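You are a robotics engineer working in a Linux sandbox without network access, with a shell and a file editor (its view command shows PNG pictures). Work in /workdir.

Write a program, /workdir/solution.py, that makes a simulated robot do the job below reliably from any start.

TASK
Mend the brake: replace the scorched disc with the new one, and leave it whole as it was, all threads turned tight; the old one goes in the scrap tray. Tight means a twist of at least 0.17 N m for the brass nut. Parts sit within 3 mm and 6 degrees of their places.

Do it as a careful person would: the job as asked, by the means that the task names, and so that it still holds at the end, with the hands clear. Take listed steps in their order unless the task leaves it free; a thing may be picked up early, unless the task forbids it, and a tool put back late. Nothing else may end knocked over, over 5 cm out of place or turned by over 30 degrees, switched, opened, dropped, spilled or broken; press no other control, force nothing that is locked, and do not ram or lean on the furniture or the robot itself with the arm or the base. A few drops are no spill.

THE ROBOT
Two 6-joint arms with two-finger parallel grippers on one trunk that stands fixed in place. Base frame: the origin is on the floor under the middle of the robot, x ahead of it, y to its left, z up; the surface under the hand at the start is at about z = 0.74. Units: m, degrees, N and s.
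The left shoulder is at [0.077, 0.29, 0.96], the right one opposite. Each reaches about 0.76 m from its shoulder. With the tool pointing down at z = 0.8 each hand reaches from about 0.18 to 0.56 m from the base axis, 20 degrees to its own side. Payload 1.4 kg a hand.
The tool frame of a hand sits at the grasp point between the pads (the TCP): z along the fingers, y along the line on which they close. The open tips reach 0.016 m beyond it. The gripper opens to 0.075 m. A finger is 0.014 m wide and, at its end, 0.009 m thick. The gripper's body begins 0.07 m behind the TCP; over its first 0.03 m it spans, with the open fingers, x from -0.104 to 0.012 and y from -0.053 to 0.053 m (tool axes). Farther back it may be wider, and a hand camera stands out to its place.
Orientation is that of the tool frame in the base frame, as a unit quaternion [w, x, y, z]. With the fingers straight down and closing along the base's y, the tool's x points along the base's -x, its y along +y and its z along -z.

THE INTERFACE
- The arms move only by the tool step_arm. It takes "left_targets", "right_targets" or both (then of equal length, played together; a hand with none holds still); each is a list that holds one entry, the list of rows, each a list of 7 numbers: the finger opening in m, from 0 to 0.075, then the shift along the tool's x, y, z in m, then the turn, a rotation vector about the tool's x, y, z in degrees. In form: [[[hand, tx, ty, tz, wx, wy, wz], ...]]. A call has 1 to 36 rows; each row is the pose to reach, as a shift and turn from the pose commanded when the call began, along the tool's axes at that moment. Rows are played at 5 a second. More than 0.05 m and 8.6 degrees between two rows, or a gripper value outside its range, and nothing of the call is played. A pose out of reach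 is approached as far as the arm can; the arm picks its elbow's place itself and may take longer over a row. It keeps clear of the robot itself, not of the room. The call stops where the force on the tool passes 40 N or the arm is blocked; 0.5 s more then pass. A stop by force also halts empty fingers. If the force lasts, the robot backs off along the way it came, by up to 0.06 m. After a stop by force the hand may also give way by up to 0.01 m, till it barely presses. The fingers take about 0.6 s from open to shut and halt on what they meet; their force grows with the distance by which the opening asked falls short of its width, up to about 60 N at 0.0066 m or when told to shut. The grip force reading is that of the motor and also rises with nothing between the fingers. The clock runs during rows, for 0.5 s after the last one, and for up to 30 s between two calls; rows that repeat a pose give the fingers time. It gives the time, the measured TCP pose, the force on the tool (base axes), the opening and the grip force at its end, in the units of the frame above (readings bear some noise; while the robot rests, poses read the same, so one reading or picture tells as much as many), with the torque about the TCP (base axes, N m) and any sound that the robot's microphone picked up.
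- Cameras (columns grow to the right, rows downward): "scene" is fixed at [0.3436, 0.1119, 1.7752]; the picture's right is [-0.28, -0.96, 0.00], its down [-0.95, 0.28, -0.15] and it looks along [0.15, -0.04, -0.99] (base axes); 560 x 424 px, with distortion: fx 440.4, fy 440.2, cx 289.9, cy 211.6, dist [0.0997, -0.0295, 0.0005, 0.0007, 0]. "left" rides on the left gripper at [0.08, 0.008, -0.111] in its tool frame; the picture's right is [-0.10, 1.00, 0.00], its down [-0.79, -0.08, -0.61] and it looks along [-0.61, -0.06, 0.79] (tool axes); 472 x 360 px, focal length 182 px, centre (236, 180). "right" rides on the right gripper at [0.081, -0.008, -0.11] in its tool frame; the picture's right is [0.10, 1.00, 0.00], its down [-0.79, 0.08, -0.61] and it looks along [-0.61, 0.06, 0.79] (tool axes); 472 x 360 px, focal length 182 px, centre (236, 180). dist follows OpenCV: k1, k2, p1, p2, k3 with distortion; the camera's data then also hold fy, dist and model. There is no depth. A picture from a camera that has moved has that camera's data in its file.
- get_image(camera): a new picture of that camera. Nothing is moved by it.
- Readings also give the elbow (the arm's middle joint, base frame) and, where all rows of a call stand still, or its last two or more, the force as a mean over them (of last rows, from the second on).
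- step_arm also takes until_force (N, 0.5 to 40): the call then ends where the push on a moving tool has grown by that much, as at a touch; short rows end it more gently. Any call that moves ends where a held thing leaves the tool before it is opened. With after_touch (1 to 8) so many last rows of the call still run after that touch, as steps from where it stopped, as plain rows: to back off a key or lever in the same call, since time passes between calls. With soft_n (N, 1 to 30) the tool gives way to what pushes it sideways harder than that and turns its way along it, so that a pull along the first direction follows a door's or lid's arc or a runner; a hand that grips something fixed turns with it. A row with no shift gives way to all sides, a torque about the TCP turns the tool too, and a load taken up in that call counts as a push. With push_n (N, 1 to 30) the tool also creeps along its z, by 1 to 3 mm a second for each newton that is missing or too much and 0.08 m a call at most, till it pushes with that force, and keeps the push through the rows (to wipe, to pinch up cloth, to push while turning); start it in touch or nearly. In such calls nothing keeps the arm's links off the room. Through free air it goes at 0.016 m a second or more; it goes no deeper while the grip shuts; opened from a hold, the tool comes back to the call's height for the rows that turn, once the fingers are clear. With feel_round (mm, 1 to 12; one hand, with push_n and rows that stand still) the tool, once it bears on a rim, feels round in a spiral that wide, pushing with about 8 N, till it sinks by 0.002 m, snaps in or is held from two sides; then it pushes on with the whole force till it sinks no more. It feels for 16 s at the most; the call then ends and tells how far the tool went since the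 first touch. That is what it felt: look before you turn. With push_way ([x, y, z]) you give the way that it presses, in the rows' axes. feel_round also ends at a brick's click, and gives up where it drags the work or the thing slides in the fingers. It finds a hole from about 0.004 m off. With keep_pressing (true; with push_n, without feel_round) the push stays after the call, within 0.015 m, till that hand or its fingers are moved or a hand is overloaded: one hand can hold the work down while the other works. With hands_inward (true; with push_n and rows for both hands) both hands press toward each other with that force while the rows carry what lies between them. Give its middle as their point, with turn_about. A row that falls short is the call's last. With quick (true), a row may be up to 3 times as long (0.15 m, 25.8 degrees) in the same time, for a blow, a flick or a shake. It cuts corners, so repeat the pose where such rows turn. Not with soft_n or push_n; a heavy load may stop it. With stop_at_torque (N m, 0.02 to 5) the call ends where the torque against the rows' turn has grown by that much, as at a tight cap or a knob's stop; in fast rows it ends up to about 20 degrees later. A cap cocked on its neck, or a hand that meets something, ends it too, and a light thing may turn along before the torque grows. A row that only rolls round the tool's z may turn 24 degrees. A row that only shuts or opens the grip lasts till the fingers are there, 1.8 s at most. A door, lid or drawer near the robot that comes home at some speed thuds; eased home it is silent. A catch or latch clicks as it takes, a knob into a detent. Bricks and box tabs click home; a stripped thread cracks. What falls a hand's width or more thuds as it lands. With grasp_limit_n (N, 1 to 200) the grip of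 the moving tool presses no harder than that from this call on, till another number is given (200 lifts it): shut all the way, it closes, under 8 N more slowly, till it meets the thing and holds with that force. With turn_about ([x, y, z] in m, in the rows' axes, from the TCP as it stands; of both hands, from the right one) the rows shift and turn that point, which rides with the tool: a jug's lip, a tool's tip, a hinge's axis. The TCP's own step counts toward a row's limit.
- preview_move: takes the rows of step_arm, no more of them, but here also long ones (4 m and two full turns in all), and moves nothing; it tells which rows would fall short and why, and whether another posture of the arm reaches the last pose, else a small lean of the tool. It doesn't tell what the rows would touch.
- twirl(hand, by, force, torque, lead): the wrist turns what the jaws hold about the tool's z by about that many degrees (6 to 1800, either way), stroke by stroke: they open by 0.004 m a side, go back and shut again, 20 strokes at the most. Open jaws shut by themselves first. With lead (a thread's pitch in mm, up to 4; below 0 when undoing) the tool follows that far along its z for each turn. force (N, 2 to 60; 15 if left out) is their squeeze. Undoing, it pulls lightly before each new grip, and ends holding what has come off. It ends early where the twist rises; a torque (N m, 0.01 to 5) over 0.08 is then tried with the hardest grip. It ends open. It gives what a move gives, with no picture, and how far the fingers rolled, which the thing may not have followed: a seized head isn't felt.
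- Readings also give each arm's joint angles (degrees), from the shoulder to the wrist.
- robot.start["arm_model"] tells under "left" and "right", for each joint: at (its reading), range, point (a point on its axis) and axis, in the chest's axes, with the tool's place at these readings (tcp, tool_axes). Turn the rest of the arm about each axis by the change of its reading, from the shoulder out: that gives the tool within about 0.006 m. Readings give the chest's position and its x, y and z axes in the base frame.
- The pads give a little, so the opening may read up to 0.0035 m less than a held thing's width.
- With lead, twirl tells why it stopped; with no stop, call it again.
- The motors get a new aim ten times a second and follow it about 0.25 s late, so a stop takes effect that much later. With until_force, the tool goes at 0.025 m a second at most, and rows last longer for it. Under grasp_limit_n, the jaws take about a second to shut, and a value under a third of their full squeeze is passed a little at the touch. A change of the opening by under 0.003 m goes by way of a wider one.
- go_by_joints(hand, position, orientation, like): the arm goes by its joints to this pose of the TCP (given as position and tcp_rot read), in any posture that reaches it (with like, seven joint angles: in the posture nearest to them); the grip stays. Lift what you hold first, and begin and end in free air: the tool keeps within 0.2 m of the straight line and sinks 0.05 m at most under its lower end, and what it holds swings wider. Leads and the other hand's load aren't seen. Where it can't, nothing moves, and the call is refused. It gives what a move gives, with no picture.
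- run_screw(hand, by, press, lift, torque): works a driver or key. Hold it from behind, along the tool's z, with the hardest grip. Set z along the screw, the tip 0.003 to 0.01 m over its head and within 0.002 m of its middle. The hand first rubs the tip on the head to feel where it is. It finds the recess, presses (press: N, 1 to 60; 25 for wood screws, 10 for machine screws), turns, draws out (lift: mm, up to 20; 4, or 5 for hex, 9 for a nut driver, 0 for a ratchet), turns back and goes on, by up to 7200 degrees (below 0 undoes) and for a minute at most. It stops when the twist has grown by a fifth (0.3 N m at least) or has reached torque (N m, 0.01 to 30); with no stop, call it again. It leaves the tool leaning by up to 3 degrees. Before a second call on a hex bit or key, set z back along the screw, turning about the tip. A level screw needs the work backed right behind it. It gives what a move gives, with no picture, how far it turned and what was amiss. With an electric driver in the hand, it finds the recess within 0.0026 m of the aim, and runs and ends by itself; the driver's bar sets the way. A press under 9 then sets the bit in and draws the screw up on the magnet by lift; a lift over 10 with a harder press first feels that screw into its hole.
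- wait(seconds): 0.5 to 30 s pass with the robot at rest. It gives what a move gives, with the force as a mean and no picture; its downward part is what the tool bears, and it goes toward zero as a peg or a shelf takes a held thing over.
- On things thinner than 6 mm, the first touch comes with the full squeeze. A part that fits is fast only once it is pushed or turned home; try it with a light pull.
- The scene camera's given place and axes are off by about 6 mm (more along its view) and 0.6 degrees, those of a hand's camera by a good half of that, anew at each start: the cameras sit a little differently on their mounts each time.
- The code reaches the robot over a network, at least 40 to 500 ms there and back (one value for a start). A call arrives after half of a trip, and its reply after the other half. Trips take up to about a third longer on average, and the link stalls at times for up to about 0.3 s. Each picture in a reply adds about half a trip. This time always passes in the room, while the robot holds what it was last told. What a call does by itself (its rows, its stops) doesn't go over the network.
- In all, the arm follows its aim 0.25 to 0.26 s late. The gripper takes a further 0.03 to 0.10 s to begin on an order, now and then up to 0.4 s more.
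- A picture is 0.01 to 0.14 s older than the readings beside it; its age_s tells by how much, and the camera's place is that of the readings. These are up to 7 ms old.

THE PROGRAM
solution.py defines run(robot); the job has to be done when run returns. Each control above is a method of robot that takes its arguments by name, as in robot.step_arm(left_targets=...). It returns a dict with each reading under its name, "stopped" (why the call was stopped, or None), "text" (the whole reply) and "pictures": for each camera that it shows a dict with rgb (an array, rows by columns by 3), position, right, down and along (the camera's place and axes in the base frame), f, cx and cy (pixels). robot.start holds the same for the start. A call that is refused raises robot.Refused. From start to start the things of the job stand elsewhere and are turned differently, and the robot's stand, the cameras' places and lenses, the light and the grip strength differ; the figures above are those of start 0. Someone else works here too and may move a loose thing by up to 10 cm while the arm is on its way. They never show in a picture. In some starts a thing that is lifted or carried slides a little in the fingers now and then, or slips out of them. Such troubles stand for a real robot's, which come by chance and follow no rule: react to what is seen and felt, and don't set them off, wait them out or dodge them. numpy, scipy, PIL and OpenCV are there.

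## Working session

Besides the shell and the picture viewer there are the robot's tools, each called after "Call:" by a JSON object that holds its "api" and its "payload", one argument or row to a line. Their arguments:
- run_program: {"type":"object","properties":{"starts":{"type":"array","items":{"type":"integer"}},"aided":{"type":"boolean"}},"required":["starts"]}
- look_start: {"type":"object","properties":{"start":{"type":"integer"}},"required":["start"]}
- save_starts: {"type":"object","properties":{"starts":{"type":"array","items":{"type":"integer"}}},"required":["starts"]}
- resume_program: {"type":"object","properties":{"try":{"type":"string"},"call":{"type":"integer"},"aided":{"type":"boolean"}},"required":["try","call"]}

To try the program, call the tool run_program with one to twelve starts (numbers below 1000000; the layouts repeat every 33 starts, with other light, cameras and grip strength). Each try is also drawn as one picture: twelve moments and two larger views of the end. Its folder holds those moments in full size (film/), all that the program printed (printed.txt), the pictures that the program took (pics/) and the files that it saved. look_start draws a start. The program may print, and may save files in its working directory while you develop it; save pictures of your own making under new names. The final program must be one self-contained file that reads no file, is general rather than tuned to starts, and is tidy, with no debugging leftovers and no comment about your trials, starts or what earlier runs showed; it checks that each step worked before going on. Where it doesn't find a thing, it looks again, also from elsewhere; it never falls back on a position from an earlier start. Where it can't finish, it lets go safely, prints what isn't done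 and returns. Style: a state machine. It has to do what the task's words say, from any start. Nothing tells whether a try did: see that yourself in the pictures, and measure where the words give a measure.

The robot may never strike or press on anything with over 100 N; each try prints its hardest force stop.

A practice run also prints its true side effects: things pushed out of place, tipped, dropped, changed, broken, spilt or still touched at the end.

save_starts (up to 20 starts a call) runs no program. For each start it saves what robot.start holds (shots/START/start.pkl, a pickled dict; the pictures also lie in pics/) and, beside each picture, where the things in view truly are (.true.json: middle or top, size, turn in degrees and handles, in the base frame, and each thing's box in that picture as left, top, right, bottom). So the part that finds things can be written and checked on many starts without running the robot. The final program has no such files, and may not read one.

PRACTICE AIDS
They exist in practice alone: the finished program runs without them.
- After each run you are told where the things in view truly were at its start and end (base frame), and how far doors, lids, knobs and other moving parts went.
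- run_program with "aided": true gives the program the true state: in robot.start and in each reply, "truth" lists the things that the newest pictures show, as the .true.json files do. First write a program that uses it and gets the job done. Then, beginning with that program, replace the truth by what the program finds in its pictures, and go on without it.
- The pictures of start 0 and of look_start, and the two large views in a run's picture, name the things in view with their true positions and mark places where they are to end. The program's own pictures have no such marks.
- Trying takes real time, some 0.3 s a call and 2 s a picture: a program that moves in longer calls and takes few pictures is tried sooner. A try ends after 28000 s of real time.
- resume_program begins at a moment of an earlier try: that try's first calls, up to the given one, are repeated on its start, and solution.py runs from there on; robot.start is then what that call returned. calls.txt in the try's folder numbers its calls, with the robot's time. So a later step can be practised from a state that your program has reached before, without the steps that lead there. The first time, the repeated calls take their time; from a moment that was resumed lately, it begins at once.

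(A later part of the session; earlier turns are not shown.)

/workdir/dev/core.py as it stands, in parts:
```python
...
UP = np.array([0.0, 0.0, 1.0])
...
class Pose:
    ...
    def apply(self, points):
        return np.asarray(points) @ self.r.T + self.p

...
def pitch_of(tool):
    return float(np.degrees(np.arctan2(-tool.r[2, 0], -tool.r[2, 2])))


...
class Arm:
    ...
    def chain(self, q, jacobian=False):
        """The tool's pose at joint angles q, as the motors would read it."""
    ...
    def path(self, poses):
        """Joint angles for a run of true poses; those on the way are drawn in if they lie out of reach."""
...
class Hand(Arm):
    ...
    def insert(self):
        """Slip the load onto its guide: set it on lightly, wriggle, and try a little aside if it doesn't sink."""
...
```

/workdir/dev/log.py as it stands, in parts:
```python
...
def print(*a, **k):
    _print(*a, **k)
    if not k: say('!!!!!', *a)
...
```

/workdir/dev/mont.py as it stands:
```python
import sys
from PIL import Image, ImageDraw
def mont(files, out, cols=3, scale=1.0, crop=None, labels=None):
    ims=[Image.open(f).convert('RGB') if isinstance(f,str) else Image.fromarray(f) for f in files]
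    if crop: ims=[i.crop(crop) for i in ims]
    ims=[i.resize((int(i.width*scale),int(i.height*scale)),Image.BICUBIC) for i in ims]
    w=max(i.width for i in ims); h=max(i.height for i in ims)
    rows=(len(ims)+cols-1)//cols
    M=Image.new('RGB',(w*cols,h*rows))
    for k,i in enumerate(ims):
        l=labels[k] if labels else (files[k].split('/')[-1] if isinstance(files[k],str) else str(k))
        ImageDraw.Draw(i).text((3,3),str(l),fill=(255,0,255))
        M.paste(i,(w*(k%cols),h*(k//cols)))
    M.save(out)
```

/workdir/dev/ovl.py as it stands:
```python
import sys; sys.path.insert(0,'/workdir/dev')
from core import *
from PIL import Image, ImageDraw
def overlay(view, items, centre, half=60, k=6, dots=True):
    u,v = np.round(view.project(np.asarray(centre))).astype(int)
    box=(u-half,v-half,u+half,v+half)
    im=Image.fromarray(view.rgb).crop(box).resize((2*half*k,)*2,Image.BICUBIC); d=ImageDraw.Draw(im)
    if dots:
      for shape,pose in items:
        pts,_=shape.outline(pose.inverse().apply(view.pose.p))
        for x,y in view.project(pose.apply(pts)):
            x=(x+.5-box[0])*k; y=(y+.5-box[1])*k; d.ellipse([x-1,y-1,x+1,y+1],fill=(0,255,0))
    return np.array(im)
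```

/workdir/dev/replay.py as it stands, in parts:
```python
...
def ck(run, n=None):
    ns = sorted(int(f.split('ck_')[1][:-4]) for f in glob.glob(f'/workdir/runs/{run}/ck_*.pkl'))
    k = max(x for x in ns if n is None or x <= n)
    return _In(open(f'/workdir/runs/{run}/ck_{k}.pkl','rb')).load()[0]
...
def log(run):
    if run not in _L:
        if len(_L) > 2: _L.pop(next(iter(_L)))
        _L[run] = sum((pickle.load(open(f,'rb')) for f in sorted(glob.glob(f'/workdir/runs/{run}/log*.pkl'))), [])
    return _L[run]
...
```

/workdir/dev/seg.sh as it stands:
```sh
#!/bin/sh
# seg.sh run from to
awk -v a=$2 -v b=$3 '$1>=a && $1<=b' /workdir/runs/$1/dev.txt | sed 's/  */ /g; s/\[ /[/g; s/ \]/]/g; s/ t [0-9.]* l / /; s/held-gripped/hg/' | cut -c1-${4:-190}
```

Call:
{"api": "run_program", "payload": {
  "starts": [300,301,302,303,304,305,306,307,308,309],
  "aided": true
}}

```text
start 300: the program ran to its end; ended at 2187 s after 840 calls; force stops 0; side effects: none; picture: runs/025_start300/film.png
truly, at the start (base frame, m): new disc middle [0.395, 0.121, 0.744], turned 97.0 degrees; end plate middle [0.505, 0.06, 0.788], turned -90.0 degrees; brass nut middle [0.544, 0.06, 0.798], turned -90.0 degrees; brass nut middle [0.486, 0.094, 0.798], turned -90.0 degrees; brass nut middle [0.486, 0.026, 0.798], turned -90.0 degrees; scrap tray top [0.465, -0.078, 0.744], turned -107.0 degrees; scrap tray middle [0.465, -0.078, 0.754], turned -107.0 degrees; brake body middle [0.505, 0.06, 0.767], turned -90.0 degrees; door lever middle [0.139, 0.522, 1.021], turned to -0.0 degrees (shut 0.0, open 40.0)
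truly, at the end (base frame, m): end plate middle [0.506, 0.062, 0.788], turned -91.0 degrees; brass nut middle [0.545, 0.061, 0.798], turned -82.0 degrees; brass nut middle [0.487, 0.096, 0.798], turned -108.0 degrees; brass nut middle [0.485, 0.028, 0.798], turned -38.0 degrees; scorched disc middle [0.467, -0.077, 0.748], turned -77.0 degrees; scrap tray top [0.465, -0.078, 0.744], turned -107.0 degrees; steel cycloid disc middle [0.434, -0.499, 0.744], turned -55.0 degrees; bronze cycloid disc middle [0.434, -0.599, 0.744], turned -75.0 degrees; output flange middle [0.535, -0.48, 0.769], turned -80.0 degrees; eccentric cam middle [0.525, -0.55, 0.744], turned 20.0 degrees; brake body middle [0.506, 0.062, 0.767], turned -91.0 degrees; eccentric cam middle [0.525, -0.61, 0.744], turned -50.0 degrees
truly, parts that move: door lever turns from 0 (shut) to 40 (open) degrees: -0 at the start, -0 to -0 on the way, -0 at the end
scrap: the left arm was stopped: stopped in row 7 (left hand): the held thing left the tool; the commanded pose is now the measured one
scrap: the left arm was stopped: stopped in row 10 (left hand): the held thing left the tool; the commanded pose is now the measured one
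start: the left arm was stopped: stopped in row 14 (left hand): the held thing left the tool; the commanded pose is now the measured one
start: the left arm was stopped: stopped in row 32 (left hand): the held thing left the tool; the commanded pose is now the measured one
The brake is mended.

start 301: the program ran to its end; ended at 1593 s after 675 calls; force stops 1, the hardest at 40 N; side effects: none; picture: runs/025_start301/film.png
truly, at the start (base frame, m): new disc middle [0.475, 0.186, 0.744], turned 154.0 degrees; end plate middle [0.505, 0.06, 0.788], turned -90.0 degrees; brass nut middle [0.544, 0.06, 0.798], turned -90.0 degrees; brass nut middle [0.486, 0.094, 0.798], turned -90.0 degrees; brass nut middle [0.486, 0.026, 0.798], turned -90.0 degrees; scrap tray top [0.516, -0.119, 0.744], turned -113.0 degrees; brake body middle [0.505, 0.06, 0.767], turned -90.0 degrees; scrap tray middle [0.516, -0.119, 0.754], turned -113.0 degrees
truly, at the end (base frame, m): end plate middle [0.505, 0.06, 0.788], turned -92.0 degrees; brass nut middle [0.545, 0.06, 0.798], turned -57.0 degrees; brass nut middle [0.487, 0.095, 0.798], turned 3.0 degrees; brass nut middle [0.485, 0.028, 0.798], turned 16.0 degrees; scorched disc middle [0.515, -0.117, 0.748], turned -75.0 degrees; scrap tray top [0.516, -0.119, 0.744], turned -113.0 degrees; steel cycloid disc middle [0.434, -0.499, 0.744], turned -55.0 degrees; bronze cycloid disc middle [0.434, -0.599, 0.744], turned -75.0 degrees; output flange middle [0.535, -0.48, 0.769], turned -80.0 degrees; brake body middle [0.506, 0.061, 0.767], turned -92.0 degrees; eccentric cam middle [0.525, -0.55, 0.744], turned 20.0 degrees; eccentric cam middle [0.525, -0.61, 0.744], turned -50.0 degrees
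run_down: the left arm was stopped: stopped in row 4 (left hand): the force on the tool passed its limit at 40 N (the readings are from after the stop); the commanded pose is now the measured one
run_down: the fingers do not come round the nut
The brake is mended.

start 302: the program ran to its end; ended at 454 s after 200 calls; force stops 0; side effects: none; picture: runs/025_start302/film.png
truly, at the start (base frame, m): new disc middle [0.402, 0.104, 0.744], turned -139.0 degrees; end plate middle [0.455, 0.21, 0.788], turned -90.0 degrees; brass nut middle [0.494, 0.21, 0.798], turned -90.0 degrees; brass nut middle [0.436, 0.244, 0.798], turned -90.0 degrees; brass nut middle [0.436, 0.176, 0.798], turned -90.0 degrees; scrap tray top [0.42, -0.038, 0.744], turned -107.0 degrees; brake body middle [0.455, 0.21, 0.767], turned -90.0 degrees; scrap tray middle [0.42, -0.038, 0.754], turned -107.0 degrees; steel cycloid disc middle [0.384, -0.349, 0.744], turned -55.0 degrees; output flange middle [0.485, -0.33, 0.769], turned -80.0 degrees
truly, at the end (base frame, m): new disc middle [0.402, 0.104, 0.744], turned -139.0 degrees; end plate middle [0.455, 0.21, 0.788], turned -90.0 degrees; brass nut middle [0.494, 0.21, 0.798], turned -90.0 degrees; brass nut middle [0.318, 0.314, 0.753], turned -124.0 degrees; brass nut middle [0.425, 0.338, 0.753], turned -21.0 degrees; scrap tray top [0.42, -0.038, 0.744], turned -107.0 degrees; brake body middle [0.455, 0.21, 0.767], turned -90.0 degrees; bronze cycloid disc middle [0.385, -0.449, 0.744], turned -75.0 degrees; steel cycloid disc middle [0.384, -0.349, 0.744], turned -55.0 degrees; eccentric cam middle [0.475, -0.46, 0.744], turned -50.0 degrees; eccentric cam middle [0.475, -0.4, 0.744], turned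 20.0 degrees; output flange middle [0.485, -0.33, 0.769], turned -80.0 degrees; reducer base middle [0.445, -0.6, 0.761], turned -90.0 degrees; scrap tray middle [0.42, -0.038, 0.754], turned -107.0 degrees; reducer cover middle [0.59, -0.42, 0.75], turned -86.0 degrees; ball bearing middle [0.575, -0.56, 0.745], turned 180.0 degrees
unscrew: the left arm was stopped: stopped in row 21 (left hand): the held thing left the tool; the commanded pose is now the measured one
stand_up: the left arm was stopped: out of reach
recover: the left arm was stopped: out of reach
recover: the left arm was stopped: out of reach
recover: the left arm was stopped: out of reach
stand_up: the left arm was stopped: out of reach
recover: the left arm was stopped: out of reach
recover: the left arm was stopped: out of reach
recover: the left arm was stopped: out of reach
stand_up: the left arm was stopped: out of reach
recover: the left arm was stopped: out of reach
recover: the left arm was stopped: out of reach
recover: the left arm was stopped: out of reach
stand_up: the left arm was stopped: out of reach
recover: the left arm was stopped: out of reach
recover: the left arm was stopped: out of reach
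recover: the left arm was stopped: out of reach
stand_up: the left arm was stopped: out of reach
recover: the left arm was stopped: out of reach
recover: the left arm was stopped: out of reach
recover: the left arm was stopped: out of reach
stand_up: the left arm was stopped: out of reach
recover: the left arm was stopped: out of reach
recover: the left arm was stopped: out of reach
recover: the left arm was stopped: out of reach
stand_up: the left arm was stopped: out of reach
recover: the left arm was stopped: out of reach
recover: the left arm was stopped: out of reach
recover: the left arm was stopped: out of reach
finish: the left arm was stopped: out of reach
recover: the left arm was stopped: out of reach
recover: the left arm was stopped: out of reach
recover: the left arm was stopped: out of reach
Not done: stand up: nut; unscrew: nut; take off: end plate; take off: collar; scrap: scorched disc; fit: new disc; start: nut; run down: nut; start: nut; run down: nut; tighten: nut; tighten: nut; inspect: brake

start 303: the program ran to its end; ended at 1906 s after 769 calls; force stops 0; side effects: none; picture: runs/025_start303/film.png
truly, at the start (base frame, m): new disc middle [0.618, -0.083, 0.744], turned 139.0 degrees; end plate middle [0.505, 0.11, 0.788], turned -90.0 degrees; brass nut middle [0.544, 0.11, 0.798], turned -90.0 degrees; brass nut middle [0.486, 0.144, 0.798], turned -90.0 degrees; brass nut middle [0.486, 0.076, 0.798], turned -90.0 degrees; scrap tray top [0.444, -0.05, 0.744], turned 25.0 degrees; brake body middle [0.505, 0.11, 0.767], turned -90.0 degrees; scrap tray middle [0.444, -0.05, 0.754], turned 25.0 degrees
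truly, at the end (base frame, m): end plate middle [0.506, 0.111, 0.788], turned -92.0 degrees; brass nut middle [0.545, 0.11, 0.798], turned -59.0 degrees; brass nut middle [0.487, 0.145, 0.798], turned 20.0 degrees; brass nut middle [0.486, 0.078, 0.798], turned 24.0 degrees; scorched disc middle [0.445, -0.047, 0.748], turned -74.0 degrees; scrap tray top [0.444, -0.05, 0.744], turned 25.0 degrees; steel cycloid disc middle [0.434, -0.449, 0.744], turned -55.0 degrees; bronze cycloid disc middle [0.435, -0.549, 0.744], turned -75.0 degrees; output flange middle [0.535, -0.43, 0.769], turned -80.0 degrees; brake body middle [0.506, 0.111, 0.767], turned -91.0 degrees; eccentric cam middle [0.525, -0.5, 0.744], turned 20.0 degrees; eccentric cam middle [0.525, -0.56, 0.744], turned -50.0 degrees
truly, parts that move: door lever turns from 0 (shut) to 40 (open) degrees: -0 at the start, -0 to -0 on the way, -0 at the end
fit: the collar is not where it was
The brake is mended.

start 304: the program ran to its end; ended at 2953 s after 1109 calls; force stops 0; side effects: none; picture: runs/025_start304/film.png
truly, at the start (base frame, m): new disc middle [0.431, -0.027, 0.744], turned 50.0 degrees; end plate middle [0.505, 0.11, 0.788], turned -90.0 degrees; brass nut middle [0.544, 0.11, 0.798], turned -90.0 degrees; brass nut middle [0.486, 0.144, 0.798], turned -90.0 degrees; brass nut middle [0.486, 0.076, 0.798], turned -90.0 degrees; scrap tray top [0.528, -0.162, 0.744], turned 162.0 degrees; brake body middle [0.505, 0.11, 0.767], turned -90.0 degrees; scrap tray middle [0.528, -0.162, 0.754], turned 162.0 degrees; steel cycloid disc middle [0.434, -0.449, 0.744], turned -55.0 degrees; output flange middle [0.535, -0.43, 0.769], turned -80.0 degrees
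truly, at the end (base frame, m): end plate middle [0.505, 0.111, 0.788], turned -91.0 degrees; brass nut middle [0.544, 0.11, 0.798], turned -94.0 degrees; brass nut middle [0.486, 0.145, 0.798], turned -85.0 degrees; brass nut middle [0.485, 0.077, 0.798], turned -2.0 degrees; scorched disc middle [0.529, -0.163, 0.748], turned -87.0 degrees; scrap tray top [0.528, -0.162, 0.744], turned 162.0 degrees; steel cycloid disc middle [0.434, -0.449, 0.744], turned -55.0 degrees; bronze cycloid disc middle [0.435, -0.549, 0.744], turned -75.0 degrees; output flange middle [0.535, -0.43, 0.769], turned -80.0 degrees; brake body middle [0.505, 0.111, 0.767], turned -91.0 degrees; eccentric cam middle [0.525, -0.5, 0.744], turned 20.0 degrees; eccentric cam middle [0.525, -0.56, 0.744], turned -50.0 degrees
start: the nut is not where it was
start: a nut does not take the thread
run_down: a nut is not on its stud
start: a nut does not take the thread
The brake is mended.

start 305: the program ran to its end; ended at 2166 s after 798 calls; force stops 0; side effects: none; picture: runs/025_start305/film.png
truly, at the start (base frame, m): new disc middle [0.477, -0.109, 0.744], turned 61.0 degrees; end plate middle [0.505, 0.06, 0.788], turned -90.0 degrees; brass nut middle [0.544, 0.06, 0.798], turned -90.0 degrees; brass nut middle [0.486, 0.094, 0.798], turned -90.0 degrees; brass nut middle [0.486, 0.026, 0.798], turned -90.0 degrees; scrap tray top [0.57, -0.242, 0.744], turned -64.0 degrees; scrap tray middle [0.57, -0.242, 0.754], turned -64.0 degrees; brake body middle [0.505, 0.06, 0.767], turned -90.0 degrees; steel cycloid disc middle [0.434, -0.499, 0.744], turned -55.0 degrees; output flange middle [0.535, -0.48, 0.769], turned -80.0 degrees; door lever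 middle [0.139, 0.522, 1.021], turned to -0.0 degrees (shut 0.0, open 40.0)
truly, at the end (base frame, m): end plate middle [0.506, 0.059, 0.788], turned -93.0 degrees; brass nut middle [0.545, 0.057, 0.798], turned 2.0 degrees; brass nut middle [0.488, 0.094, 0.798], turned 20.0 degrees; brass nut middle [0.484, 0.026, 0.798], turned -56.0 degrees; scorched disc middle [0.569, -0.242, 0.748], turned -109.0 degrees; scrap tray top [0.57, -0.242, 0.744], turned -64.0 degrees; door lever middle [0.139, 0.522, 1.021], turned to -0.0 degrees (shut 0.0, open 40.0); steel cycloid disc middle [0.434, -0.499, 0.744], turned -55.0 degrees; bronze cycloid disc middle [0.434, -0.599, 0.744], turned -75.0 degrees; output flange middle [0.535, -0.48, 0.769], turned -80.0 degrees; eccentric cam middle [0.525, -0.55, 0.744], turned 20.0 degrees; eccentric cam middle [0.525, -0.61, 0.744], turned -50.0 degrees; brake body middle [0.506, 0.059, 0.767], turned -93.0 degrees; door middle [-0.15, 0.522, 0.999], turned to 0.0 degrees (shut 0.0, open 100.0); scrap tray middle [0.57, -0.242, 0.754], turned -64.0 degrees
truly, parts that move: door lever turns from 0 (shut) to 40 (open) degrees: -0 at the start, -0 to -0 on the way, -0 at the end; door turns from 0 (shut) to 100 (open) degrees: 0 at the start, 0 to 0 on the way, 0 at the end
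The brake is mended.

start 306: the program ran to its end; ended at 1590 s after 658 calls; force stops 0; side effects: none; picture: runs/025_start306/film.png
truly, at the start (base frame, m): new disc middle [0.405, 0.21, 0.744], turned 159.0 degrees; end plate middle [0.505, 0.21, 0.788], turned -90.0 degrees; brass nut middle [0.544, 0.21, 0.798], turned -90.0 degrees; brass nut middle [0.486, 0.244, 0.798], turned -90.0 degrees; brass nut middle [0.486, 0.176, 0.798], turned -90.0 degrees; scrap tray top [0.432, -0.054, 0.744], turned -92.0 degrees; scrap tray middle [0.432, -0.054, 0.754], turned -92.0 degrees; brake body middle [0.505, 0.21, 0.767], turned -90.0 degrees; steel cycloid disc middle [0.434, -0.349, 0.744], turned -55.0 degrees
truly, at the end (base frame, m): end plate middle [0.505, 0.21, 0.788], turned -91.0 degrees; brass nut middle [0.544, 0.21, 0.798], turned 3.0 degrees; brass nut middle [0.486, 0.244, 0.798], turned 23.0 degrees; brass nut middle [0.485, 0.177, 0.798], turned 16.0 degrees; scorched disc middle [0.436, -0.054, 0.748], turned -78.0 degrees; scrap tray top [0.432, -0.054, 0.744], turned -92.0 degrees; bronze cycloid disc middle [0.435, -0.449, 0.744], turned -75.0 degrees; steel cycloid disc middle [0.434, -0.349, 0.744], turned -55.0 degrees; brake body middle [0.505, 0.21, 0.767], turned -90.0 degrees; eccentric cam middle [0.525, -0.4, 0.744], turned 20.0 degrees; eccentric cam middle [0.525, -0.46, 0.744], turned -50.0 degrees; output flange middle [0.535, -0.33, 0.769], turned -80.0 degrees; reducer base middle [0.495, -0.6, 0.761], turned -90.0 degrees
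start: the left arm was stopped: stopped in row 9 (left hand): the held thing left the tool; the commanded pose is now the measured one
The brake is mended.

start 307: the program ran to its end; ended at 1394 s after 592 calls; force stops 0; side effects: none; picture: runs/025_start307/film.png
truly, at the start (base frame, m): new disc middle [0.348, 0.017, 0.744], turned -86.0 degrees; end plate middle [0.455, 0.16, 0.788], turned -90.0 degrees; brass nut middle [0.494, 0.16, 0.798], turned -90.0 degrees; brass nut middle [0.435, 0.194, 0.798], turned -90.0 degrees; brass nut middle [0.435, 0.126, 0.798], turned -90.0 degrees; scrap tray top [0.397, -0.13, 0.744], turned -55.0 degrees; scrap tray middle [0.397, -0.13, 0.754], turned -55.0 degrees; brake body middle [0.455, 0.16, 0.767], turned -90.0 degrees; steel cycloid disc middle [0.384, -0.399, 0.744], turned -55.0 degrees; output flange middle [0.485, -0.38, 0.769], turned -80.0 degrees
truly, at the end (base frame, m): end plate middle [0.454, 0.161, 0.788], turned -91.0 degrees; brass nut middle [0.494, 0.159, 0.798], turned 23.0 degrees; brass nut middle [0.436, 0.195, 0.798], turned 17.0 degrees; brass nut middle [0.434, 0.127, 0.798], turned 10.0 degrees; scorched disc middle [0.399, -0.127, 0.748], turned -82.0 degrees; scrap tray top [0.397, -0.13, 0.744], turned -55.0 degrees; steel cycloid disc middle [0.384, -0.399, 0.744], turned -55.0 degrees; bronze cycloid disc middle [0.385, -0.499, 0.744], turned -75.0 degrees; brake body middle [0.455, 0.161, 0.767], turned -92.0 degrees; output flange middle [0.485, -0.38, 0.769], turned -80.0 degrees; eccentric cam middle [0.475, -0.45, 0.744], turned 20.0 degrees; eccentric cam middle [0.475, -0.51, 0.744], turned -50.0 degrees; reducer base middle [0.445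, -0.65, 0.761], turned -90.0 degrees; scrap tray middle [0.397, -0.13, 0.754], turned -55.0 degrees; reducer cover middle [0.59, -0.47, 0.75], turned -86.0 degrees
The brake is mended.

start 308: the program ran to its end; ended at 1624 s after 648 calls; force stops 0; side effects: none; picture: runs/025_start308/film.png
truly, at the start (base frame, m): new disc middle [0.407, -0.028, 0.744], turned 148.0 degrees; end plate middle [0.505, 0.11, 0.788], turned -90.0 degrees; brass nut middle [0.544, 0.11, 0.798], turned -90.0 degrees; brass nut middle [0.486, 0.144, 0.798], turned -90.0 degrees; brass nut middle [0.486, 0.076, 0.798], turned -90.0 degrees; scrap tray top [0.556, -0.088, 0.744], turned -119.0 degrees; brake body middle [0.505, 0.11, 0.767], turned -90.0 degrees; scrap tray middle [0.556, -0.088, 0.754], turned -119.0 degrees; door lever middle [0.139, 0.572, 1.021], turned to -0.0 degrees (shut 0.0, open 40.0)
truly, at the end (base frame, m): end plate middle [0.505, 0.11, 0.788], turned -90.0 degrees; brass nut middle [0.544, 0.11, 0.798], turned -74.0 degrees; brass nut middle [0.486, 0.144, 0.798], turned 13.0 degrees; brass nut middle [0.485, 0.077, 0.798], turned 19.0 degrees; scorched disc middle [0.559, -0.084, 0.748], turned -71.0 degrees; scrap tray top [0.556, -0.088, 0.744], turned -119.0 degrees; steel cycloid disc middle [0.434, -0.449, 0.744], turned -55.0 degrees; bronze cycloid disc middle [0.435, -0.549, 0.744], turned -75.0 degrees; brake body middle [0.505, 0.11, 0.767], turned -90.0 degrees; output flange middle [0.535, -0.43, 0.769], turned -80.0 degrees; eccentric cam middle [0.525, -0.5, 0.744], turned 20.0 degrees; eccentric cam middle [0.525, -0.56, 0.744], turned -50.0 degrees; reducer base middle [0.495, -0.7, 0.761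], turned -90.0 degrees
truly, parts that move: door lever turns from 0 (shut) to 40 (open) degrees: -0 at the start, -0 to -0 on the way, -0 at the end
The brake is mended.

start 309: the program ran to its end; ended at 1478 s after 635 calls; force stops 0; side effects: none; picture: runs/025_start309/film.png
truly, at the start (base frame, m): new disc middle [0.465, 0.043, 0.744], turned -37.0 degrees; end plate middle [0.405, 0.16, 0.788], turned -90.0 degrees; brass nut middle [0.444, 0.16, 0.798], turned -90.0 degrees; brass nut middle [0.386, 0.194, 0.798], turned -90.0 degrees; brass nut middle [0.386, 0.126, 0.798], turned -90.0 degrees; scrap tray top [0.512, -0.101, 0.744], turned -88.0 degrees; brake body middle [0.405, 0.16, 0.767], turned -90.0 degrees; scrap tray middle [0.512, -0.101, 0.754], turned -88.0 degrees; brake leaflet middle [0.707, 0.139, 0.873], turned -87.0 degrees; steel cycloid disc middle [0.334, -0.399, 0.744], turned -55.0 degrees; output flange middle [0.435, -0.38, 0.769], turned -80.0 degrees
truly, at the end (base frame, m): end plate middle [0.405, 0.16, 0.788], turned -90.0 degrees; brass nut middle [0.444, 0.16, 0.798], turned 10.0 degrees; brass nut middle [0.386, 0.194, 0.798], turned 21.0 degrees; brass nut middle [0.386, 0.126, 0.798], turned 18.0 degrees; scorched disc middle [0.512, -0.102, 0.748], turned -89.0 degrees; scrap tray top [0.512, -0.101, 0.744], turned -88.0 degrees; steel cycloid disc middle [0.334, -0.399, 0.744], turned -55.0 degrees; bronze cycloid disc middle [0.335, -0.499, 0.744], turned -75.0 degrees; brake body middle [0.405, 0.16, 0.767], turned -90.0 degrees; output flange middle [0.435, -0.38, 0.769], turned -80.0 degrees; eccentric cam middle [0.425, -0.45, 0.744], turned 20.0 degrees; eccentric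 cam middle [0.425, -0.51, 0.744], turned -50.0 degrees; reducer base middle [0.395, -0.65, 0.761], turned -90.0 degrees; reducer cover middle [0.54, -0.47, 0.75], turned -86.0 degrees; ball bearing middle [0.525, -0.61, 0.745], turned 180.0 degrees
The brake is mended.
```

```bash
cd /workdir; grep -n "=====\|!!!!!" runs/025_start302/dev.txt | sed -n 1,12p | cut -c1-150; a=$(grep -m1 "!!!!! stand_up" runs/025_start302/dev.txt | cut -d' ' -f1); dev/seg.sh 025_start302 $((a-30)) $((a+3)) 520 | grep -v " load \|truth" | cut -c1-520 | tail -42
```

```text
1:-1 ===== calibrate brake real 0
20:17 ===== map brake real 46
27:25 ===== unscrew nut real 61
123:90 ===== unscrew nut real 307
208:147 !!!!! unscrew: the left arm was stopped: stopped in row 21 (left hand): the held thing left the tool; the commanded pose is now the measured o
214:152 ===== hunt nut real 518
227:168 ===== stand_up nut real 564
231:169 !!!!! stand_up: the left arm was stopped: out of reach
233:170 !!!!! recover: the left arm was stopped: out of reach
235:171 !!!!! recover: the left arm was stopped: out of reach
237:172 !!!!! recover: the left arm was stopped: out of reach
238:172 ===== stand_up nut real 577
140 see brake ok q [0.69] 452.4 208.8 739.9 y-0.7 t0.2
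140 sits nut q 0.78 rise 5.8 tilt 0.0 count 5.9
141 seize<stroke [434.4 245.6 820.7] y-109 [-0.2 -0.3 -0.3 0.1 0.1 -0.2] F [-4.4, -0.4, 4.8] Mz 0.0 op 0.0231 21.5 
142 stroke<undo [433.4 239.5 821.5] y91 [-0.2 0.1 -0.1 -0.1 0.3 -0.1] F [-4.6, -0.1, 0.2] Mz -0.05 op 0.0231 21.0 
143 grip<comes_off<undo [434. 239.9 821.4] y92 F [-4.1, 0.1, 0.7] Mz -0.05 op 0.0229 30.0 
144 comes_off<undo [434.5 239.3 842.1] y91 [1. -0.2 0.6 -0. -0.2 -0.] F [1.1, -1.2, -2.1] Mz 0.03 op 0.0229 29.7 rise 26.7
145 hangs False rise 20.6 [0.57 0.21]
146 withdraw<undo [433.7 239.6 854.2] y91 [-0.7 0.3 -1.1 0. 0.2 0.] F [1.1, -0.7, -3.8] Mz 0.01 op 0.0229 30.0 rise 38.8
146 landing [0.37 0.328 0.74] yaw 5 pitch 12 tilt 0
147 >> step_arm stopped in row 21 (left hand): the held thing left the tool; the commanded pose is now the measured one
147 !!!!! unscrew: the left arm was stopped: stopped in row 21 (left hand): the held thing left the tool; the commanded pose is now the measured one
148 grip<recover<attempt [366.3 326.3 807.1] y5 F [0.8, 0.2, -0.4] Mz -0.05 op 0.0 28.7 
149 grip<let_go<recover [366.3 326.3 807.2] y5 F [-0.3, 0.1, -0.3] Mz 0.05 op 0.0358 0.0 
150 withdraw<recover [364.2 326.5 843.6] y5 [-2. 0.3 -2.1 -0.1 0.4 0.1] F [-0.4, -0.6, -1.7] Mz -0.01 op 0.0358 0.1 
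151 limber<recover [390.4 338.1 865.1] y5 [2.1 1.2 2.9 0.1 -0.7 -0.3] F [0.3, -0.5, -1.1] Mz 0.02 op 0.0358 0.1 
152 limber<recover [363.3 326.9 844.9] y5 [-1. 0.3 1.3 -0.2 0.5 0.3] F [0.6, 1.3, 2.2] Mz -0.03 op 0.0358 0.1 
152 ===== hunt nut real 518
153 views_round<hunt [364.7 325.5 956.5] y5 [-0.8 -0.7 -0.8 -0.1 0.3 0.1] F [0.3, -0.2, -1.8] Mz 0.07 op 0.0752 0.0 
155 views_round<hunt [367.6 321.5 856.4] y85 [-1.9 -0.7 -1. -0.1 0.4 0.1] F [0.1, 0.8, 1.2] Mz -0.08 op 0.0752 0.0 
157 views_round<hunt [366. 324.8 856.9] y5 [0.6 -1.3 -0.4 0.2 -0.1 0.2] F [4.4, 0.2, 0.4] Mz 0.07 op 0.0752 0.0 
159 views_round<hunt [367.9 330.3 856.6] y-75 [-0.8 -0.5 -0.7 0. -0.1 0.2] F [-4.3, -1.7, -0.6] Mz 0.06 op 0.0752 0.0 
160 hunt nut True 4 views 336 fits [0.79 0.79 0.8 0.8 0.8 0.8] 316.4 315.2 765.5 y-0.0 t178.0
161 views_round<hunt [310.8 314.9 957.9] y4 [-1.2 -0.1 0.6 -0.3 -0.2 0.1] F [-0.4, 0.6, -2.8] Mz -0.04 op 0.0752 0.0 
163 views_round<hunt [316.1 310. 855.3] y84 [0.2 -0.9 -2. 0.1 -0. 0.] F [-0.7, 1.7, 1.0] Mz -0.04 op 0.0752 0.2 
165 views_round<hunt [313. 314.5 857.4] y3 [1. -0.5 0.1 0. -0.1 -0.1] F [2.5, -0.7, -0.1] Mz 0.06 op 0.0752 0.0 
167 views_round<hunt [315.2 318.8 856.5] y-77 [-0.1 -0.8 -0.9 0.2 0. -0.2] F [-4.8, -2.2, -0.4] Mz 0.02 op 0.0752 0.0 
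168 hunt nut True 4 views 336 fits [0.78 0.78 0.78 0.78 0.79 0.79] 316.4 314.9 764.8 y0.0 t178.3
168 regain nut upset True fitted False
168 ===== stand_up nut real 564
168 stance left [-27. 48.] awk 90
168 stance left [-27. 48.] awk 90
169 >> step_arm left hand out of reach, approached as far as the arm can: row 17 (row 17: the arm would meet the robot's body; short by 0.01 m and 2.0 degrees)
169 !!!!! stand_up: the left arm was stopped: out of reach
170 >> step_arm left hand out of reach, approached as far as the arm can: row 1 (row 1: the arm would meet the robot's body; short by 0.012 m and 3.0 degrees)
170 !!!!! recover: the left arm was stopped: out of reach
171 >> step_arm left hand out of reach, approached as far as the arm can: row 1 (row 1: the arm would meet the robot's body; short by 0.016 m and 4.0 degrees)
171 !!!!! recover: the left arm was stopped: out of reach
172 >> step_arm left hand out of reach, approached as far as the arm can: row 1 (row 1: the arm would meet the robot's body; short by 0.016 m and 4.0 degrees)
172 !!!!! recover: the left arm was stopped: out of reach
172 ===== stand_up nut real 577
172 stance left [-27. 48.] awk 90
172 stance left [-27. 48.] awk 90
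```

```bash
cd /workdir; cat > dev/t_oor.py <<'E'
import sys; sys.path.insert(0,'/workdir/dev')
from replay import *
L = log('025_start302'); h = ck('025_start302').left
for i in (165,167,169,170,171,172,173,174,175,176,180,190,199):
    n,kw,o = L[i]
    if 'left_targets' in kw:
        q = np.array(o['left_joint angles']); T = h.chain(q[h.JOINTS])
        print(i, len(kw['left_targets'][0]), np.round(kw['left_targets'][0][0],3), o['left_position'], q, 'pitch %.0f'%pitch_of(T), o['left_elbow'], 'wrist', np.round(T.apply(-0.2*UP),3))
print(L[169][2]['text'][:900])
print(h.points)
E
export OMP_NUM_THREADS=1; python3 dev/t_oor.py; grep -l "robot's body" runs/*/dev.txt runs/*/printed.txt | head
```

```text
165 19 [ 0.075  0.     0.     0.    -0.     0.    -0.   ] [0.3155, 0.315, 0.858] [ -3.5  -1.6   0.  134.5  31.4  90.5   2.8] pitch 16 [0.0709, 0.3002, 1.2269] wrist [0.261 0.309 1.05 ]
167 19 [ 0.075 -0.    -0.     0.     0.006 -0.011  0.073] [0.3155, 0.321, 0.8568] [ -5.1   3.3   0.  129.1  45.7  74.8 -78.6] pitch 15 [0.0966, 0.3029, 1.2251] wrist [0.304 0.372 1.05 ]
169 20 [ 0.036  0.     0.     0.    -0.    -0.     0.   ] [0.3118, 0.3223, 0.7902] [-21.    2.7   0.  167.3 -27.6  57.5 -32.8] pitch 48 [0.0892, 0.311, 1.2238] wrist [0.177 0.386 0.924]
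170 8 [ 0.036 -0.005 -0.004 -0.01   1.273  1.977 -1.473] [0.3126, 0.3227, 0.7908] [-21.    2.8   0.  167.3 -28.   57.5 -32.7] pitch 48 [0.091, 0.3117, 1.2241] wrist [0.178 0.386 0.924]
171 8 [ 0.036  0.006 -0.011 -0.01   2.036  3.162 -2.356] [0.3126, 0.3227, 0.7908] [-21.    2.8   0.  167.3 -28.   57.5 -32.7] pitch 48 [0.091, 0.3117, 1.2241] wrist [0.178 0.386 0.924]
172 8 [ 0.036  0.006 -0.011 -0.01   2.036  3.162 -2.356] [0.3125, 0.3227, 0.7908] [-21.    2.8   0.  167.3 -28.   57.5 -32.7] pitch 48 [0.091, 0.3117, 1.2241] wrist [0.178 0.386 0.924]
173 4 [ 0.036  0.007 -0.004  0.005  1.819  0.51   0.185] [0.3104, 0.3219, 0.7871] [-21.    3.8   0.  167.3 -28.2  57.5 -32.8] pitch 48 [0.0964, 0.3137, 1.2242] wrist [0.177 0.386 0.922]
174 8 [ 0.036  0.003 -0.012 -0.013  1.996  3.032 -2.367] [0.3108, 0.322, 0.7873] [-21.    3.8   0.  167.4 -28.3  57.5 -32.8] pitch 48 [0.0964, 0.3137, 1.2242] wrist [0.177 0.385 0.922]
175 8 [ 0.036  0.006 -0.013 -0.011  2.205  3.349 -2.614] [0.3107, 0.322, 0.7872] [-21.    3.8   0.  167.4 -28.3  57.5 -32.8] pitch 48 [0.0964, 0.3137, 1.2242] wrist [0.177 0.385 0.922]
176 8 [ 0.036  0.006 -0.013 -0.011  2.208  3.354 -2.618] [0.3107, 0.322, 0.7872] [-21.    3.8   0.  167.4 -28.3  57.5 -32.8] pitch 48 [0.0964, 0.3137, 1.2242] wrist [0.177 0.385 0.922]
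180 8 [ 0.036  0.006 -0.013 -0.011  2.212  3.36  -2.622] [0.3106, 0.3219, 0.7871] [-21.    3.8   0.  167.4 -28.3  57.5 -32.8] pitch 48 [0.0964, 0.3137, 1.2242] wrist [0.177 0.385 0.922]
190 8 [ 0.036 -0.    -0.009 -0.012  1.467  2.229 -1.74 ] [0.3103, 0.3218, 0.7869] [-21.    3.9   0.  167.4 -28.3  57.5 -32.8] pitch 48 [0.0933, 0.3137, 1.2211] wrist [0.177 0.385 0.921]
199 8 [ 0.036  0.007 -0.013 -0.011  2.234  3.394 -2.649] [0.3101, 0.3218, 0.7867] [-21.    3.9   0.  167.5 -28.4  57.5 -32.8] pitch 48 [0.0933, 0.3137, 1.2211] wrist [0.176 0.385 0.921]
clock: 428.8
left_position: [0.3118, 0.3223, 0.7902]
left_tcp_rot: [0.395, 0.183, 0.895, -0.097]
left_wrist_force: [-0.5, -0.2, 2.2]
left_moment: [-0.06, 0.01, -0.03]
left_opening: 0.036
left_finger_force: 0.0
left_joint angles: [-21.0, 2.7, 0.0, 167.3, -27.6, 57.5, -32.8]
left_elbow: [0.0892, 0.311, 1.2238]
left hand out of reach, approached as far as the arm can: row 17 (row 17: the arm would meet the robot's body; short by 0.01 m and 2.0 degrees)
right_position: [0.2261, -0.4218, 0.9811]
right_tcp_rot: [0.002, 0.3, 0.954, -0.005]
right_wrist_force: [-0.2, -0.3, 0.7]
right_moment: [0.01, 0.0, 0.03]
right_opening: 0.0751
right_finger_force: 0.1
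right_joint angles: [-35.7, -5.2, 0.0, 109.2, 75.6, 90.5, -0.8]
right_elbow: [0.0553, -0.2976, 1.2241]
left joints allow a turn about the tool's z of: [50.0, 0.0]
chest position: [-0.0001, -0.0003, 0.9599]
chest axes: [[1.0, 0.0, 0.0], [0.0, 1.0,
[[0.06   0.2997 0.919 ]
 [0.0797 0.296  0.9599]
 [0.1054 0.2913 1.2226]
 [0.3529 0.2455 1.2053]
 [0.3919 0.2382 1.1314]
 [0.3532 0.2458 1.096 ]]
runs/012_start15/dev.txt
runs/012_start26/dev.txt
runs/025_start302/dev.txt
```

```bash
cd /workdir; grep "robot's body" runs/012*/dev.txt | cut -c1-230 | head -5; cat > dev/t_elb.py <<'E'
import sys; sys.path.insert(0,'/workdir/dev')
from replay import *
import glob, re
for run in sorted(glob.glob('/workdir/runs/025*'))+['/workdir/runs/012_start15','/workdir/runs/012_start26']:
    run = run.split('/')[-1]
    try: L = log(run)
    except Exception as e: print(run, e); continue
    for side in ('left','right'):
        Q = np.array([o[side+'_joint angles'] for n,k,o in L if side+'_joint angles' in o])
        if len(Q): print(run, side, 'min', Q.min(0), 'max', Q.max(0))
    for i,(n,k,o) in enumerate(L):
        if "robot's body" in o['text'] and '302' not in run: print('   ', i, o['left_joint angles'], o['right_joint angles'], o['left_position'], o['right_position'])
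E
export OMP_NUM_THREADS=1; python3 dev/t_elb.py
```

```text
runs/012_start15/dev.txt:18    >> step_arm left hand out of reach, approached as far as the arm can: row 11 (row 11: the arm would meet the robot's body; short by 0.019 m and 1.0 degrees)
runs/012_start15/dev.txt:36    >> step_arm left hand out of reach, approached as far as the arm can: row 11 (row 11: the arm would meet the robot's body; short by 0.025 m and 1.0 degrees)
runs/012_start15/dev.txt:54    >> step_arm left hand out of reach, approached as far as the arm can: row 10 (row 10: the arm would meet the robot's body; short by 0.011 m and 0.0 degrees)
runs/012_start15/dev.txt:72    >> step_arm left hand out of reach, approached as far as the arm can: row 11 (row 11: the arm would meet the robot's body; short by 0.022 m and 1.0 degrees)
runs/012_start15/dev.txt:74    >> step_arm left hand out of reach, approached as far as the arm can: row 2 (row 2: the arm would meet the robot's body; short by 0.019 m and 5.0 degrees)
025_start300 left min [  -8.2   -6.1    0.    38.5  -43.5   50.8 -100.7] max [ 44.8  71.8   0.  147.8  83.9 124.   99.3]
025_start300 right min [-35.5  -5.9   0.   89.8  74.2  89.4  -0.6] max [ 43.8  15.7   0.  110.2  77.   90.6  43.1]
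025_start301 left min [ -0.2  -5.6   0.   39.7  -5.1  56.3 -95.3] max [ 44.8  63.2   0.  136.7  75.6 119.7 105.8]
025_start301 right min [-35.5  -5.7   0.   87.7  75.5  90.   -0.6] max [ 42.   12.3   0.  110.1  79.8  90.3  41.5]
025_start302 left min [-21.   -9.    0.   74.  -28.4  57.5 -97. ] max [ 44.8  35.9   0.  167.5  77.7 106.4 102.4]
025_start302 right min [-35.7  -6.    0.   79.5  75.6  89.3  -0.8] max [ 47.6  23.3   0.  110.6  77.   90.5  46.8]
025_start303 left min [  -1.    -6.4    0.    41.    -7.7   59.2 -104.8] max [ 44.9  66.9   0.  129.5  78.7 122.4  99.4]
025_start303 right min [-35.7  -6.    0.   45.    3.5  75.7 -90.6] max [ 47.2  66.6   0.  110.7  86.4 103.7  90.1]
025_start304 left min [ -17.3   -7.1    0.    39.7  -58.7   47.9 -110.2] max [ 44.7  71.4   0.  156.9  84.9 125.2  96.3]
025_start304 right min [-35.7  -7.6   0.   51.1  18.3  77.5 -90. ] max [ 47.8  56.1   0.  110.7  77.1 105.4  89.7]
025_start305 left min [ -0.5  -7.9   0.   41.9  -8.5  56.9 -99. ] max [ 45.6  68.6   0.  127.8  82.9 127.5 100.9]
025_start305 right min [-35.8  -6.9   0.   42.3   8.9  76.4 -89.7] max [ 43.5  60.4   0.  110.5  76.  104.2  88.9]
025_start306 left min [ -14.1   -6.2    0.    56.3   -7.1   70.5 -100.2] max [ 45.3  54.1   0.  131.5  74.7 105.6  99.7]
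025_start306 right min [-35.8  -6.3   0.   77.7  75.   89.2  -0.8] max [ 48.3  24.5   0.  111.   77.6  91.   47.5]
025_start307 left min [  -7.5   -5.1    0.    48.9   -5.1   72.6 -100.1] max [ 52.4  60.2   0.  144.6  80.1 103.2 100.1]
025_start307 right min [-35.3  -6.1   0.   91.5  73.8  89.4  -0.5] max [ 43.1  14.4   0.  110.4  75.9  90.7  42.4]
025_start308 left min [  -4.7   -5.     0.    43.1   -4.1   64.2 -101.6] max [ 45.1  67.2   0.  123.3  74.5 112.6  98. ]
025_start308 right min [-35.5  -5.7   0.   85.2  75.6  89.5  -0.5] max [ 43.7  15.6   0.  109.9  78.9  90.2  43.1]
025_start309 left min [  -7.3   -6.7    0.    73.7   -5.8   72.8 -102.7] max [ 44.7  49.3   0.  145.3  79.8 104.1  98.9]
025_start309 right min [-36.   -6.7   0.   42.4  15.1  75.4 -88.7] max [ 46.3  61.    0.  110.8  79.3 102.9  91.1]
012_start15 left min [-27.4 -22.5   0.   48.4  48.1  88.6  -3. ] max [ 37.8  48.6   0.  137.2  77.8  93.3  22.6]
012_start15 right min [-35.2  -5.5   0.   80.8  75.4  89.8  -0.1] max [ 47.1  22.3   0.  110.3  76.6  90.2  46.3]
    18 [19.4, -22.5, 0.0, 136.6, 51.3, 90.4, 1.4] [-35.2, -5.3, 0.0, 109.7, 75.6, 90.0, 0.1] [0.2348, 0.2387, 0.9152] [0.227, -0.4176, 0.9799]
    36 [17.9, -22.1, 0.0, 136.6, 51.5, 90.7, 1.9] [-35.2, -5.2, 0.0, 109.5, 75.5, 89.9, 0.1] [0.2353, 0.244, 0.9139] [0.2278, -0.4182, 0.9804]
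    54 [23.7, -21.8, 0.0, 136.2, 51.9, 90.2, 0.5] [-35.2, -5.2, 0.0, 109.4, 75.4, 89.8, 0.0] [0.229, 0.2258, 0.915] [0.2283, -0.4184, 0.9803]
    72 [20.8, -21.6, 0.0, 137.1, 50.1, 90.4, 1.3] [-35.2, -5.1, 0.0, 109.4, 75.4, 89.8, -0.1] [0.2347, 0.234, 0.9107] [0.2287, -0.4183, 0.9803]
    74 [20.5, -21.6, 0.0, 137.2, 50.5, 90.4, 1.3] [-35.2, -5.1, 0.0, 109.4, 75.4, 89.8, -0.1] [0.2332, 0.2353, 0.9103] [0.2287, -0.4183, 0.9803]
012_start26 left min [ -5.1 -22.3   0.   62.8  14.8  73.1 -89.4] max [ 68.6  41.1   0.  136.7  77.3 101.7  90.6]
012_start26 right min [-35.3  -5.5   0.   40.4  30.8  75.  -83.6] max [ 46.1  61.6   0.  110.4  81.4  99.3  80.4]
    18 [-4.8, -22.2, 0.0, 136.5, 50.6, 90.6, 1.8] [-35.2, -5.3, 0.0, 109.7, 75.5, 91.1, -0.3] [0.2476, 0.3163, 0.9148] [0.2253, -0.4204, 0.9796]
```

```bash
cd /workdir; for s in 300 301 303 304 305 306 307 308 309; do echo "## $s"; grep -E "!!!!!|>>| hunt |FAILED|regain" runs/025_start$s/dev.txt | grep -v -E "heard: |The brake is mended|torque" | cut -c1-150 | head -40; done
```

```text
## 300
312    >> step_arm stopped in row 7 (left hand): the held thing left the tool; the commanded pose is now the measured one
312 !!!!! scrap: the left arm was stopped: stopped in row 7 (left hand): the held thing left the tool; the commanded pose is now the measured one
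317 ===== hunt scorched disc real 1203
325  hunt scorched disc True 4 views 336 fits [0.91 0.91 0.91 0.92 0.92 0.92] 510.1 63.4 769.4 y-1.6 t0.7
325  regain scorched disc upset True fitted False
353    >> step_arm stopped in row 10 (left hand): the held thing left the tool; the commanded pose is now the measured one
353 !!!!! scrap: the left arm was stopped: stopped in row 10 (left hand): the held thing left the tool; the commanded pose is now the measured one
358 ===== hunt scorched disc real 1276
366  hunt scorched disc True 4 views 212 fits [0.94 0.94 0.94 0.94 0.94 0.94] 379.0 295.5 738.3 y0.0 t1.3
366  regain scorched disc upset False fitted False
573    >> step_arm stopped in row 14 (left hand): the held thing left the tool; the commanded pose is now the measured one
573 !!!!! start: the left arm was stopped: stopped in row 14 (left hand): the held thing left the tool; the commanded pose is now the measured one
578 ===== hunt nut real 1915
586  hunt nut True 4 views 336 fits [0.73 0.73 0.73 0.73 0.74 0.74] 468.3 154.0 745.2 y-175.2 t69.6
586  regain nut upset True fitted False
588  see nut FAILED q [0.48 0.52 0.46 0.36 0.48 0.49 0.49] 468.3 154.0 745.2 y-175.2 t69.6
590  see nut FAILED q [0.46 0.48 0.47 0.51 0.51 0.46 0.45] 468.3 154.0 745.2 y-175.2 t69.6
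593  see nut FAILED q [0.41 0.45 0.41 0.37 0.36 0.43 0.41] 468.3 154.0 745.2 y-175.2 t69.6
607 ===== hunt nut real 1994
615  hunt nut True 4 views 336 fits [0.79 0.79 0.79 0.79 0.79 0.79] 438.9 177.8 749.8 y-18.4 t90.3
615  regain nut upset True fitted False
655    >> step_arm stopped in row 32 (left hand): the held thing left the tool; the commanded pose is now the measured one
655 !!!!! start: the left arm was stopped: stopped in row 32 (left hand): the held thing left the tool; the commanded pose is now the measured one
660 ===== hunt nut real 2136
668  hunt nut True 4 views 336 fits [0.8  0.81 0.81 0.81 0.81 0.81] 491.3 99.7 790.2 y-0.9 t0.9
668  regain nut upset False fitted True
## 301
433    >> step_arm stops so far: 1, the hardest at 40 N | stopped in row 4 (left hand): the force on the tool passed its limit at 40 N (the readings a
433 !!!!! run_down: the left arm was stopped: stopped in row 4 (left hand): the force on the tool passed its limit at 40 N (the readings are from afte
434    >> step_arm stops so far: 1, the hardest at 40 N
435    >> step_arm stops so far: 1, the hardest at 40 N
436    >> step_arm stops so far: 1, the hardest at 40 N
437    >> step_arm stops so far: 1, the hardest at 40 N
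439    >> step_arm stops so far: 1, the hardest at 40 N
441    >> step_arm stops so far: 1, the hardest at 40 N
442    >> step_arm stops so far: 1, the hardest at 40 N
443    >> step_arm stops so far: 1, the hardest at 40 N
443 !!!!! run_down: the fingers do not come round the nut
444    >> step_arm stops so far: 1, the hardest at 40 N
445    >> step_arm stops so far: 1, the hardest at 40 N
447    >> step_arm stops so far: 1, the hardest at 40 N
449    >> step_arm stops so far: 1, the hardest at 40 N
450    >> step_arm stops so far: 1, the hardest at 40 N
451    >> step_arm stops so far: 1, the hardest at 40 N
452    >> step_arm stops so far: 1, the hardest at 40 N
454    >> step_arm stops so far: 1, the hardest at 40 N
456    >> step_arm stops so far: 1, the hardest at 40 N
457    >> step_arm stops so far: 1, the hardest at 40 N
458    >> step_arm stops so far: 1, the hardest at 40 N
459    >> step_arm stops so far: 1, the hardest at 40 N
461    >> step_arm stops so far: 1, the hardest at 40 N
462    >> step_arm stops so far: 1, the hardest at 40 N
463    >> step_arm stops so far: 1, the hardest at 40 N
465    >> step_arm stops so far: 1, the hardest at 40 N
466    >> step_arm stops so far: 1, the hardest at 40 N
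467    >> step_arm stops so far: 1, the hardest at 40 N
469    >> step_arm stops so far: 1, the hardest at 40 N
470    >> step_arm stops so far: 1, the hardest at 40 N
471    >> step_arm stops so far: 1, the hardest at 40 N
473    >> step_arm stops so far: 1, the hardest at 40 N
474    >> step_arm stops so far: 1, the hardest at 40 N
475    >> step_arm stops so far: 1, the hardest at 40 N
477    >> step_arm stops so far: 1, the hardest at 40 N
478    >> step_arm stops so far: 1, the hardest at 40 N
479    >> step_arm stops so far: 1, the hardest at 40 N
481    >> step_arm stops so far: 1, the hardest at 40 N
483    >> step_arm stops so far: 1, the hardest at 40 N
## 303
358  see collar FAILED q [0.03 0.03 0.03 0.03 0.03 0.03 0.03] 554.3 209.7 740.5 y49.2 t0.2
358 !!!!! fit: the collar is not where it was
359 ===== hunt collar real 1137
367  hunt collar True 4 views 336 fits [0.93 0.93 0.93 0.94 0.94 0.94] 620.1 143.6 739.3 y-44.6 t1.4
375  hunt collar True 4 views 336 fits [0.93 0.93 0.93 0.93 0.93 0.93] 620.8 143.9 740.3 y45.1 t1.6
375  regain collar upset False fitted False
## 304
519  see nut FAILED q [0.02 0.02 0.02 0.04 0.04 0.25 0.25] 476.5 284.3 739.5 y-81.7 t0.2
519 !!!!! start: the nut is not where it was
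520 ===== hunt nut real 1776
528  hunt nut True 4 views 336 fits [0.81 0.81 0.81 0.81 0.81 0.81] 499.1 338.3 745.1 y-112.2 t68.3
536  hunt nut True 4 views 336 fits [0.78 0.78 0.78 0.78 0.78 0.79] 497.8 338.2 746.2 y-115.8 t72.0
536  regain nut upset True fitted False
643 !!!!! start: a nut does not take the thread
738 !!!!! run_down: a nut is not on its stud
739 ===== hunt nut real 2527
747  hunt nut True 4 views 336 fits [0.75 0.76 0.76 0.77 0.79 0.79] 515.4 236.1 746.1 y-131.9 t66.8
755  hunt nut True 4 views 336 fits [0.75 0.75 0.75 0.76 0.76 0.76] 513.7 235.7 745.3 y-136.1 t70.8
755  regain nut upset True fitted False
780 ===== hunt nut real 2661
788  hunt nut True 4 views 336 fits [0.82 0.82 0.82 0.82 0.82 0.82] 455.6 260.7 751.1 y-93.7 t89.7
788  regain nut upset True fitted False
896 !!!!! start: a nut does not take the thread
## 305
## 306
538    >> step_arm stopped in row 9 (left hand): the held thing left the tool; the commanded pose is now the measured one
538 !!!!! start: the left arm was stopped: stopped in row 9 (left hand): the held thing left the tool; the commanded pose is now the measured one
543 ===== hunt nut real 1688
551  hunt nut True 4 views 332 fits [0.83 0.83 0.83 0.83 0.83 0.83] 442.7 331.4 737.4 y0.0 t0.9
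551  regain nut upset False fitted False
630    >> step_arm left hand out of reach, approached as far as the arm can: row 1 (row 1: the arm can't take that pose from this posture; short by 0.
654    >> step_arm left hand out of reach, approached as far as the arm can: row 1 (row 1: the arm can't take that pose from this posture; short by 0.
## 307
## 308
## 309
```

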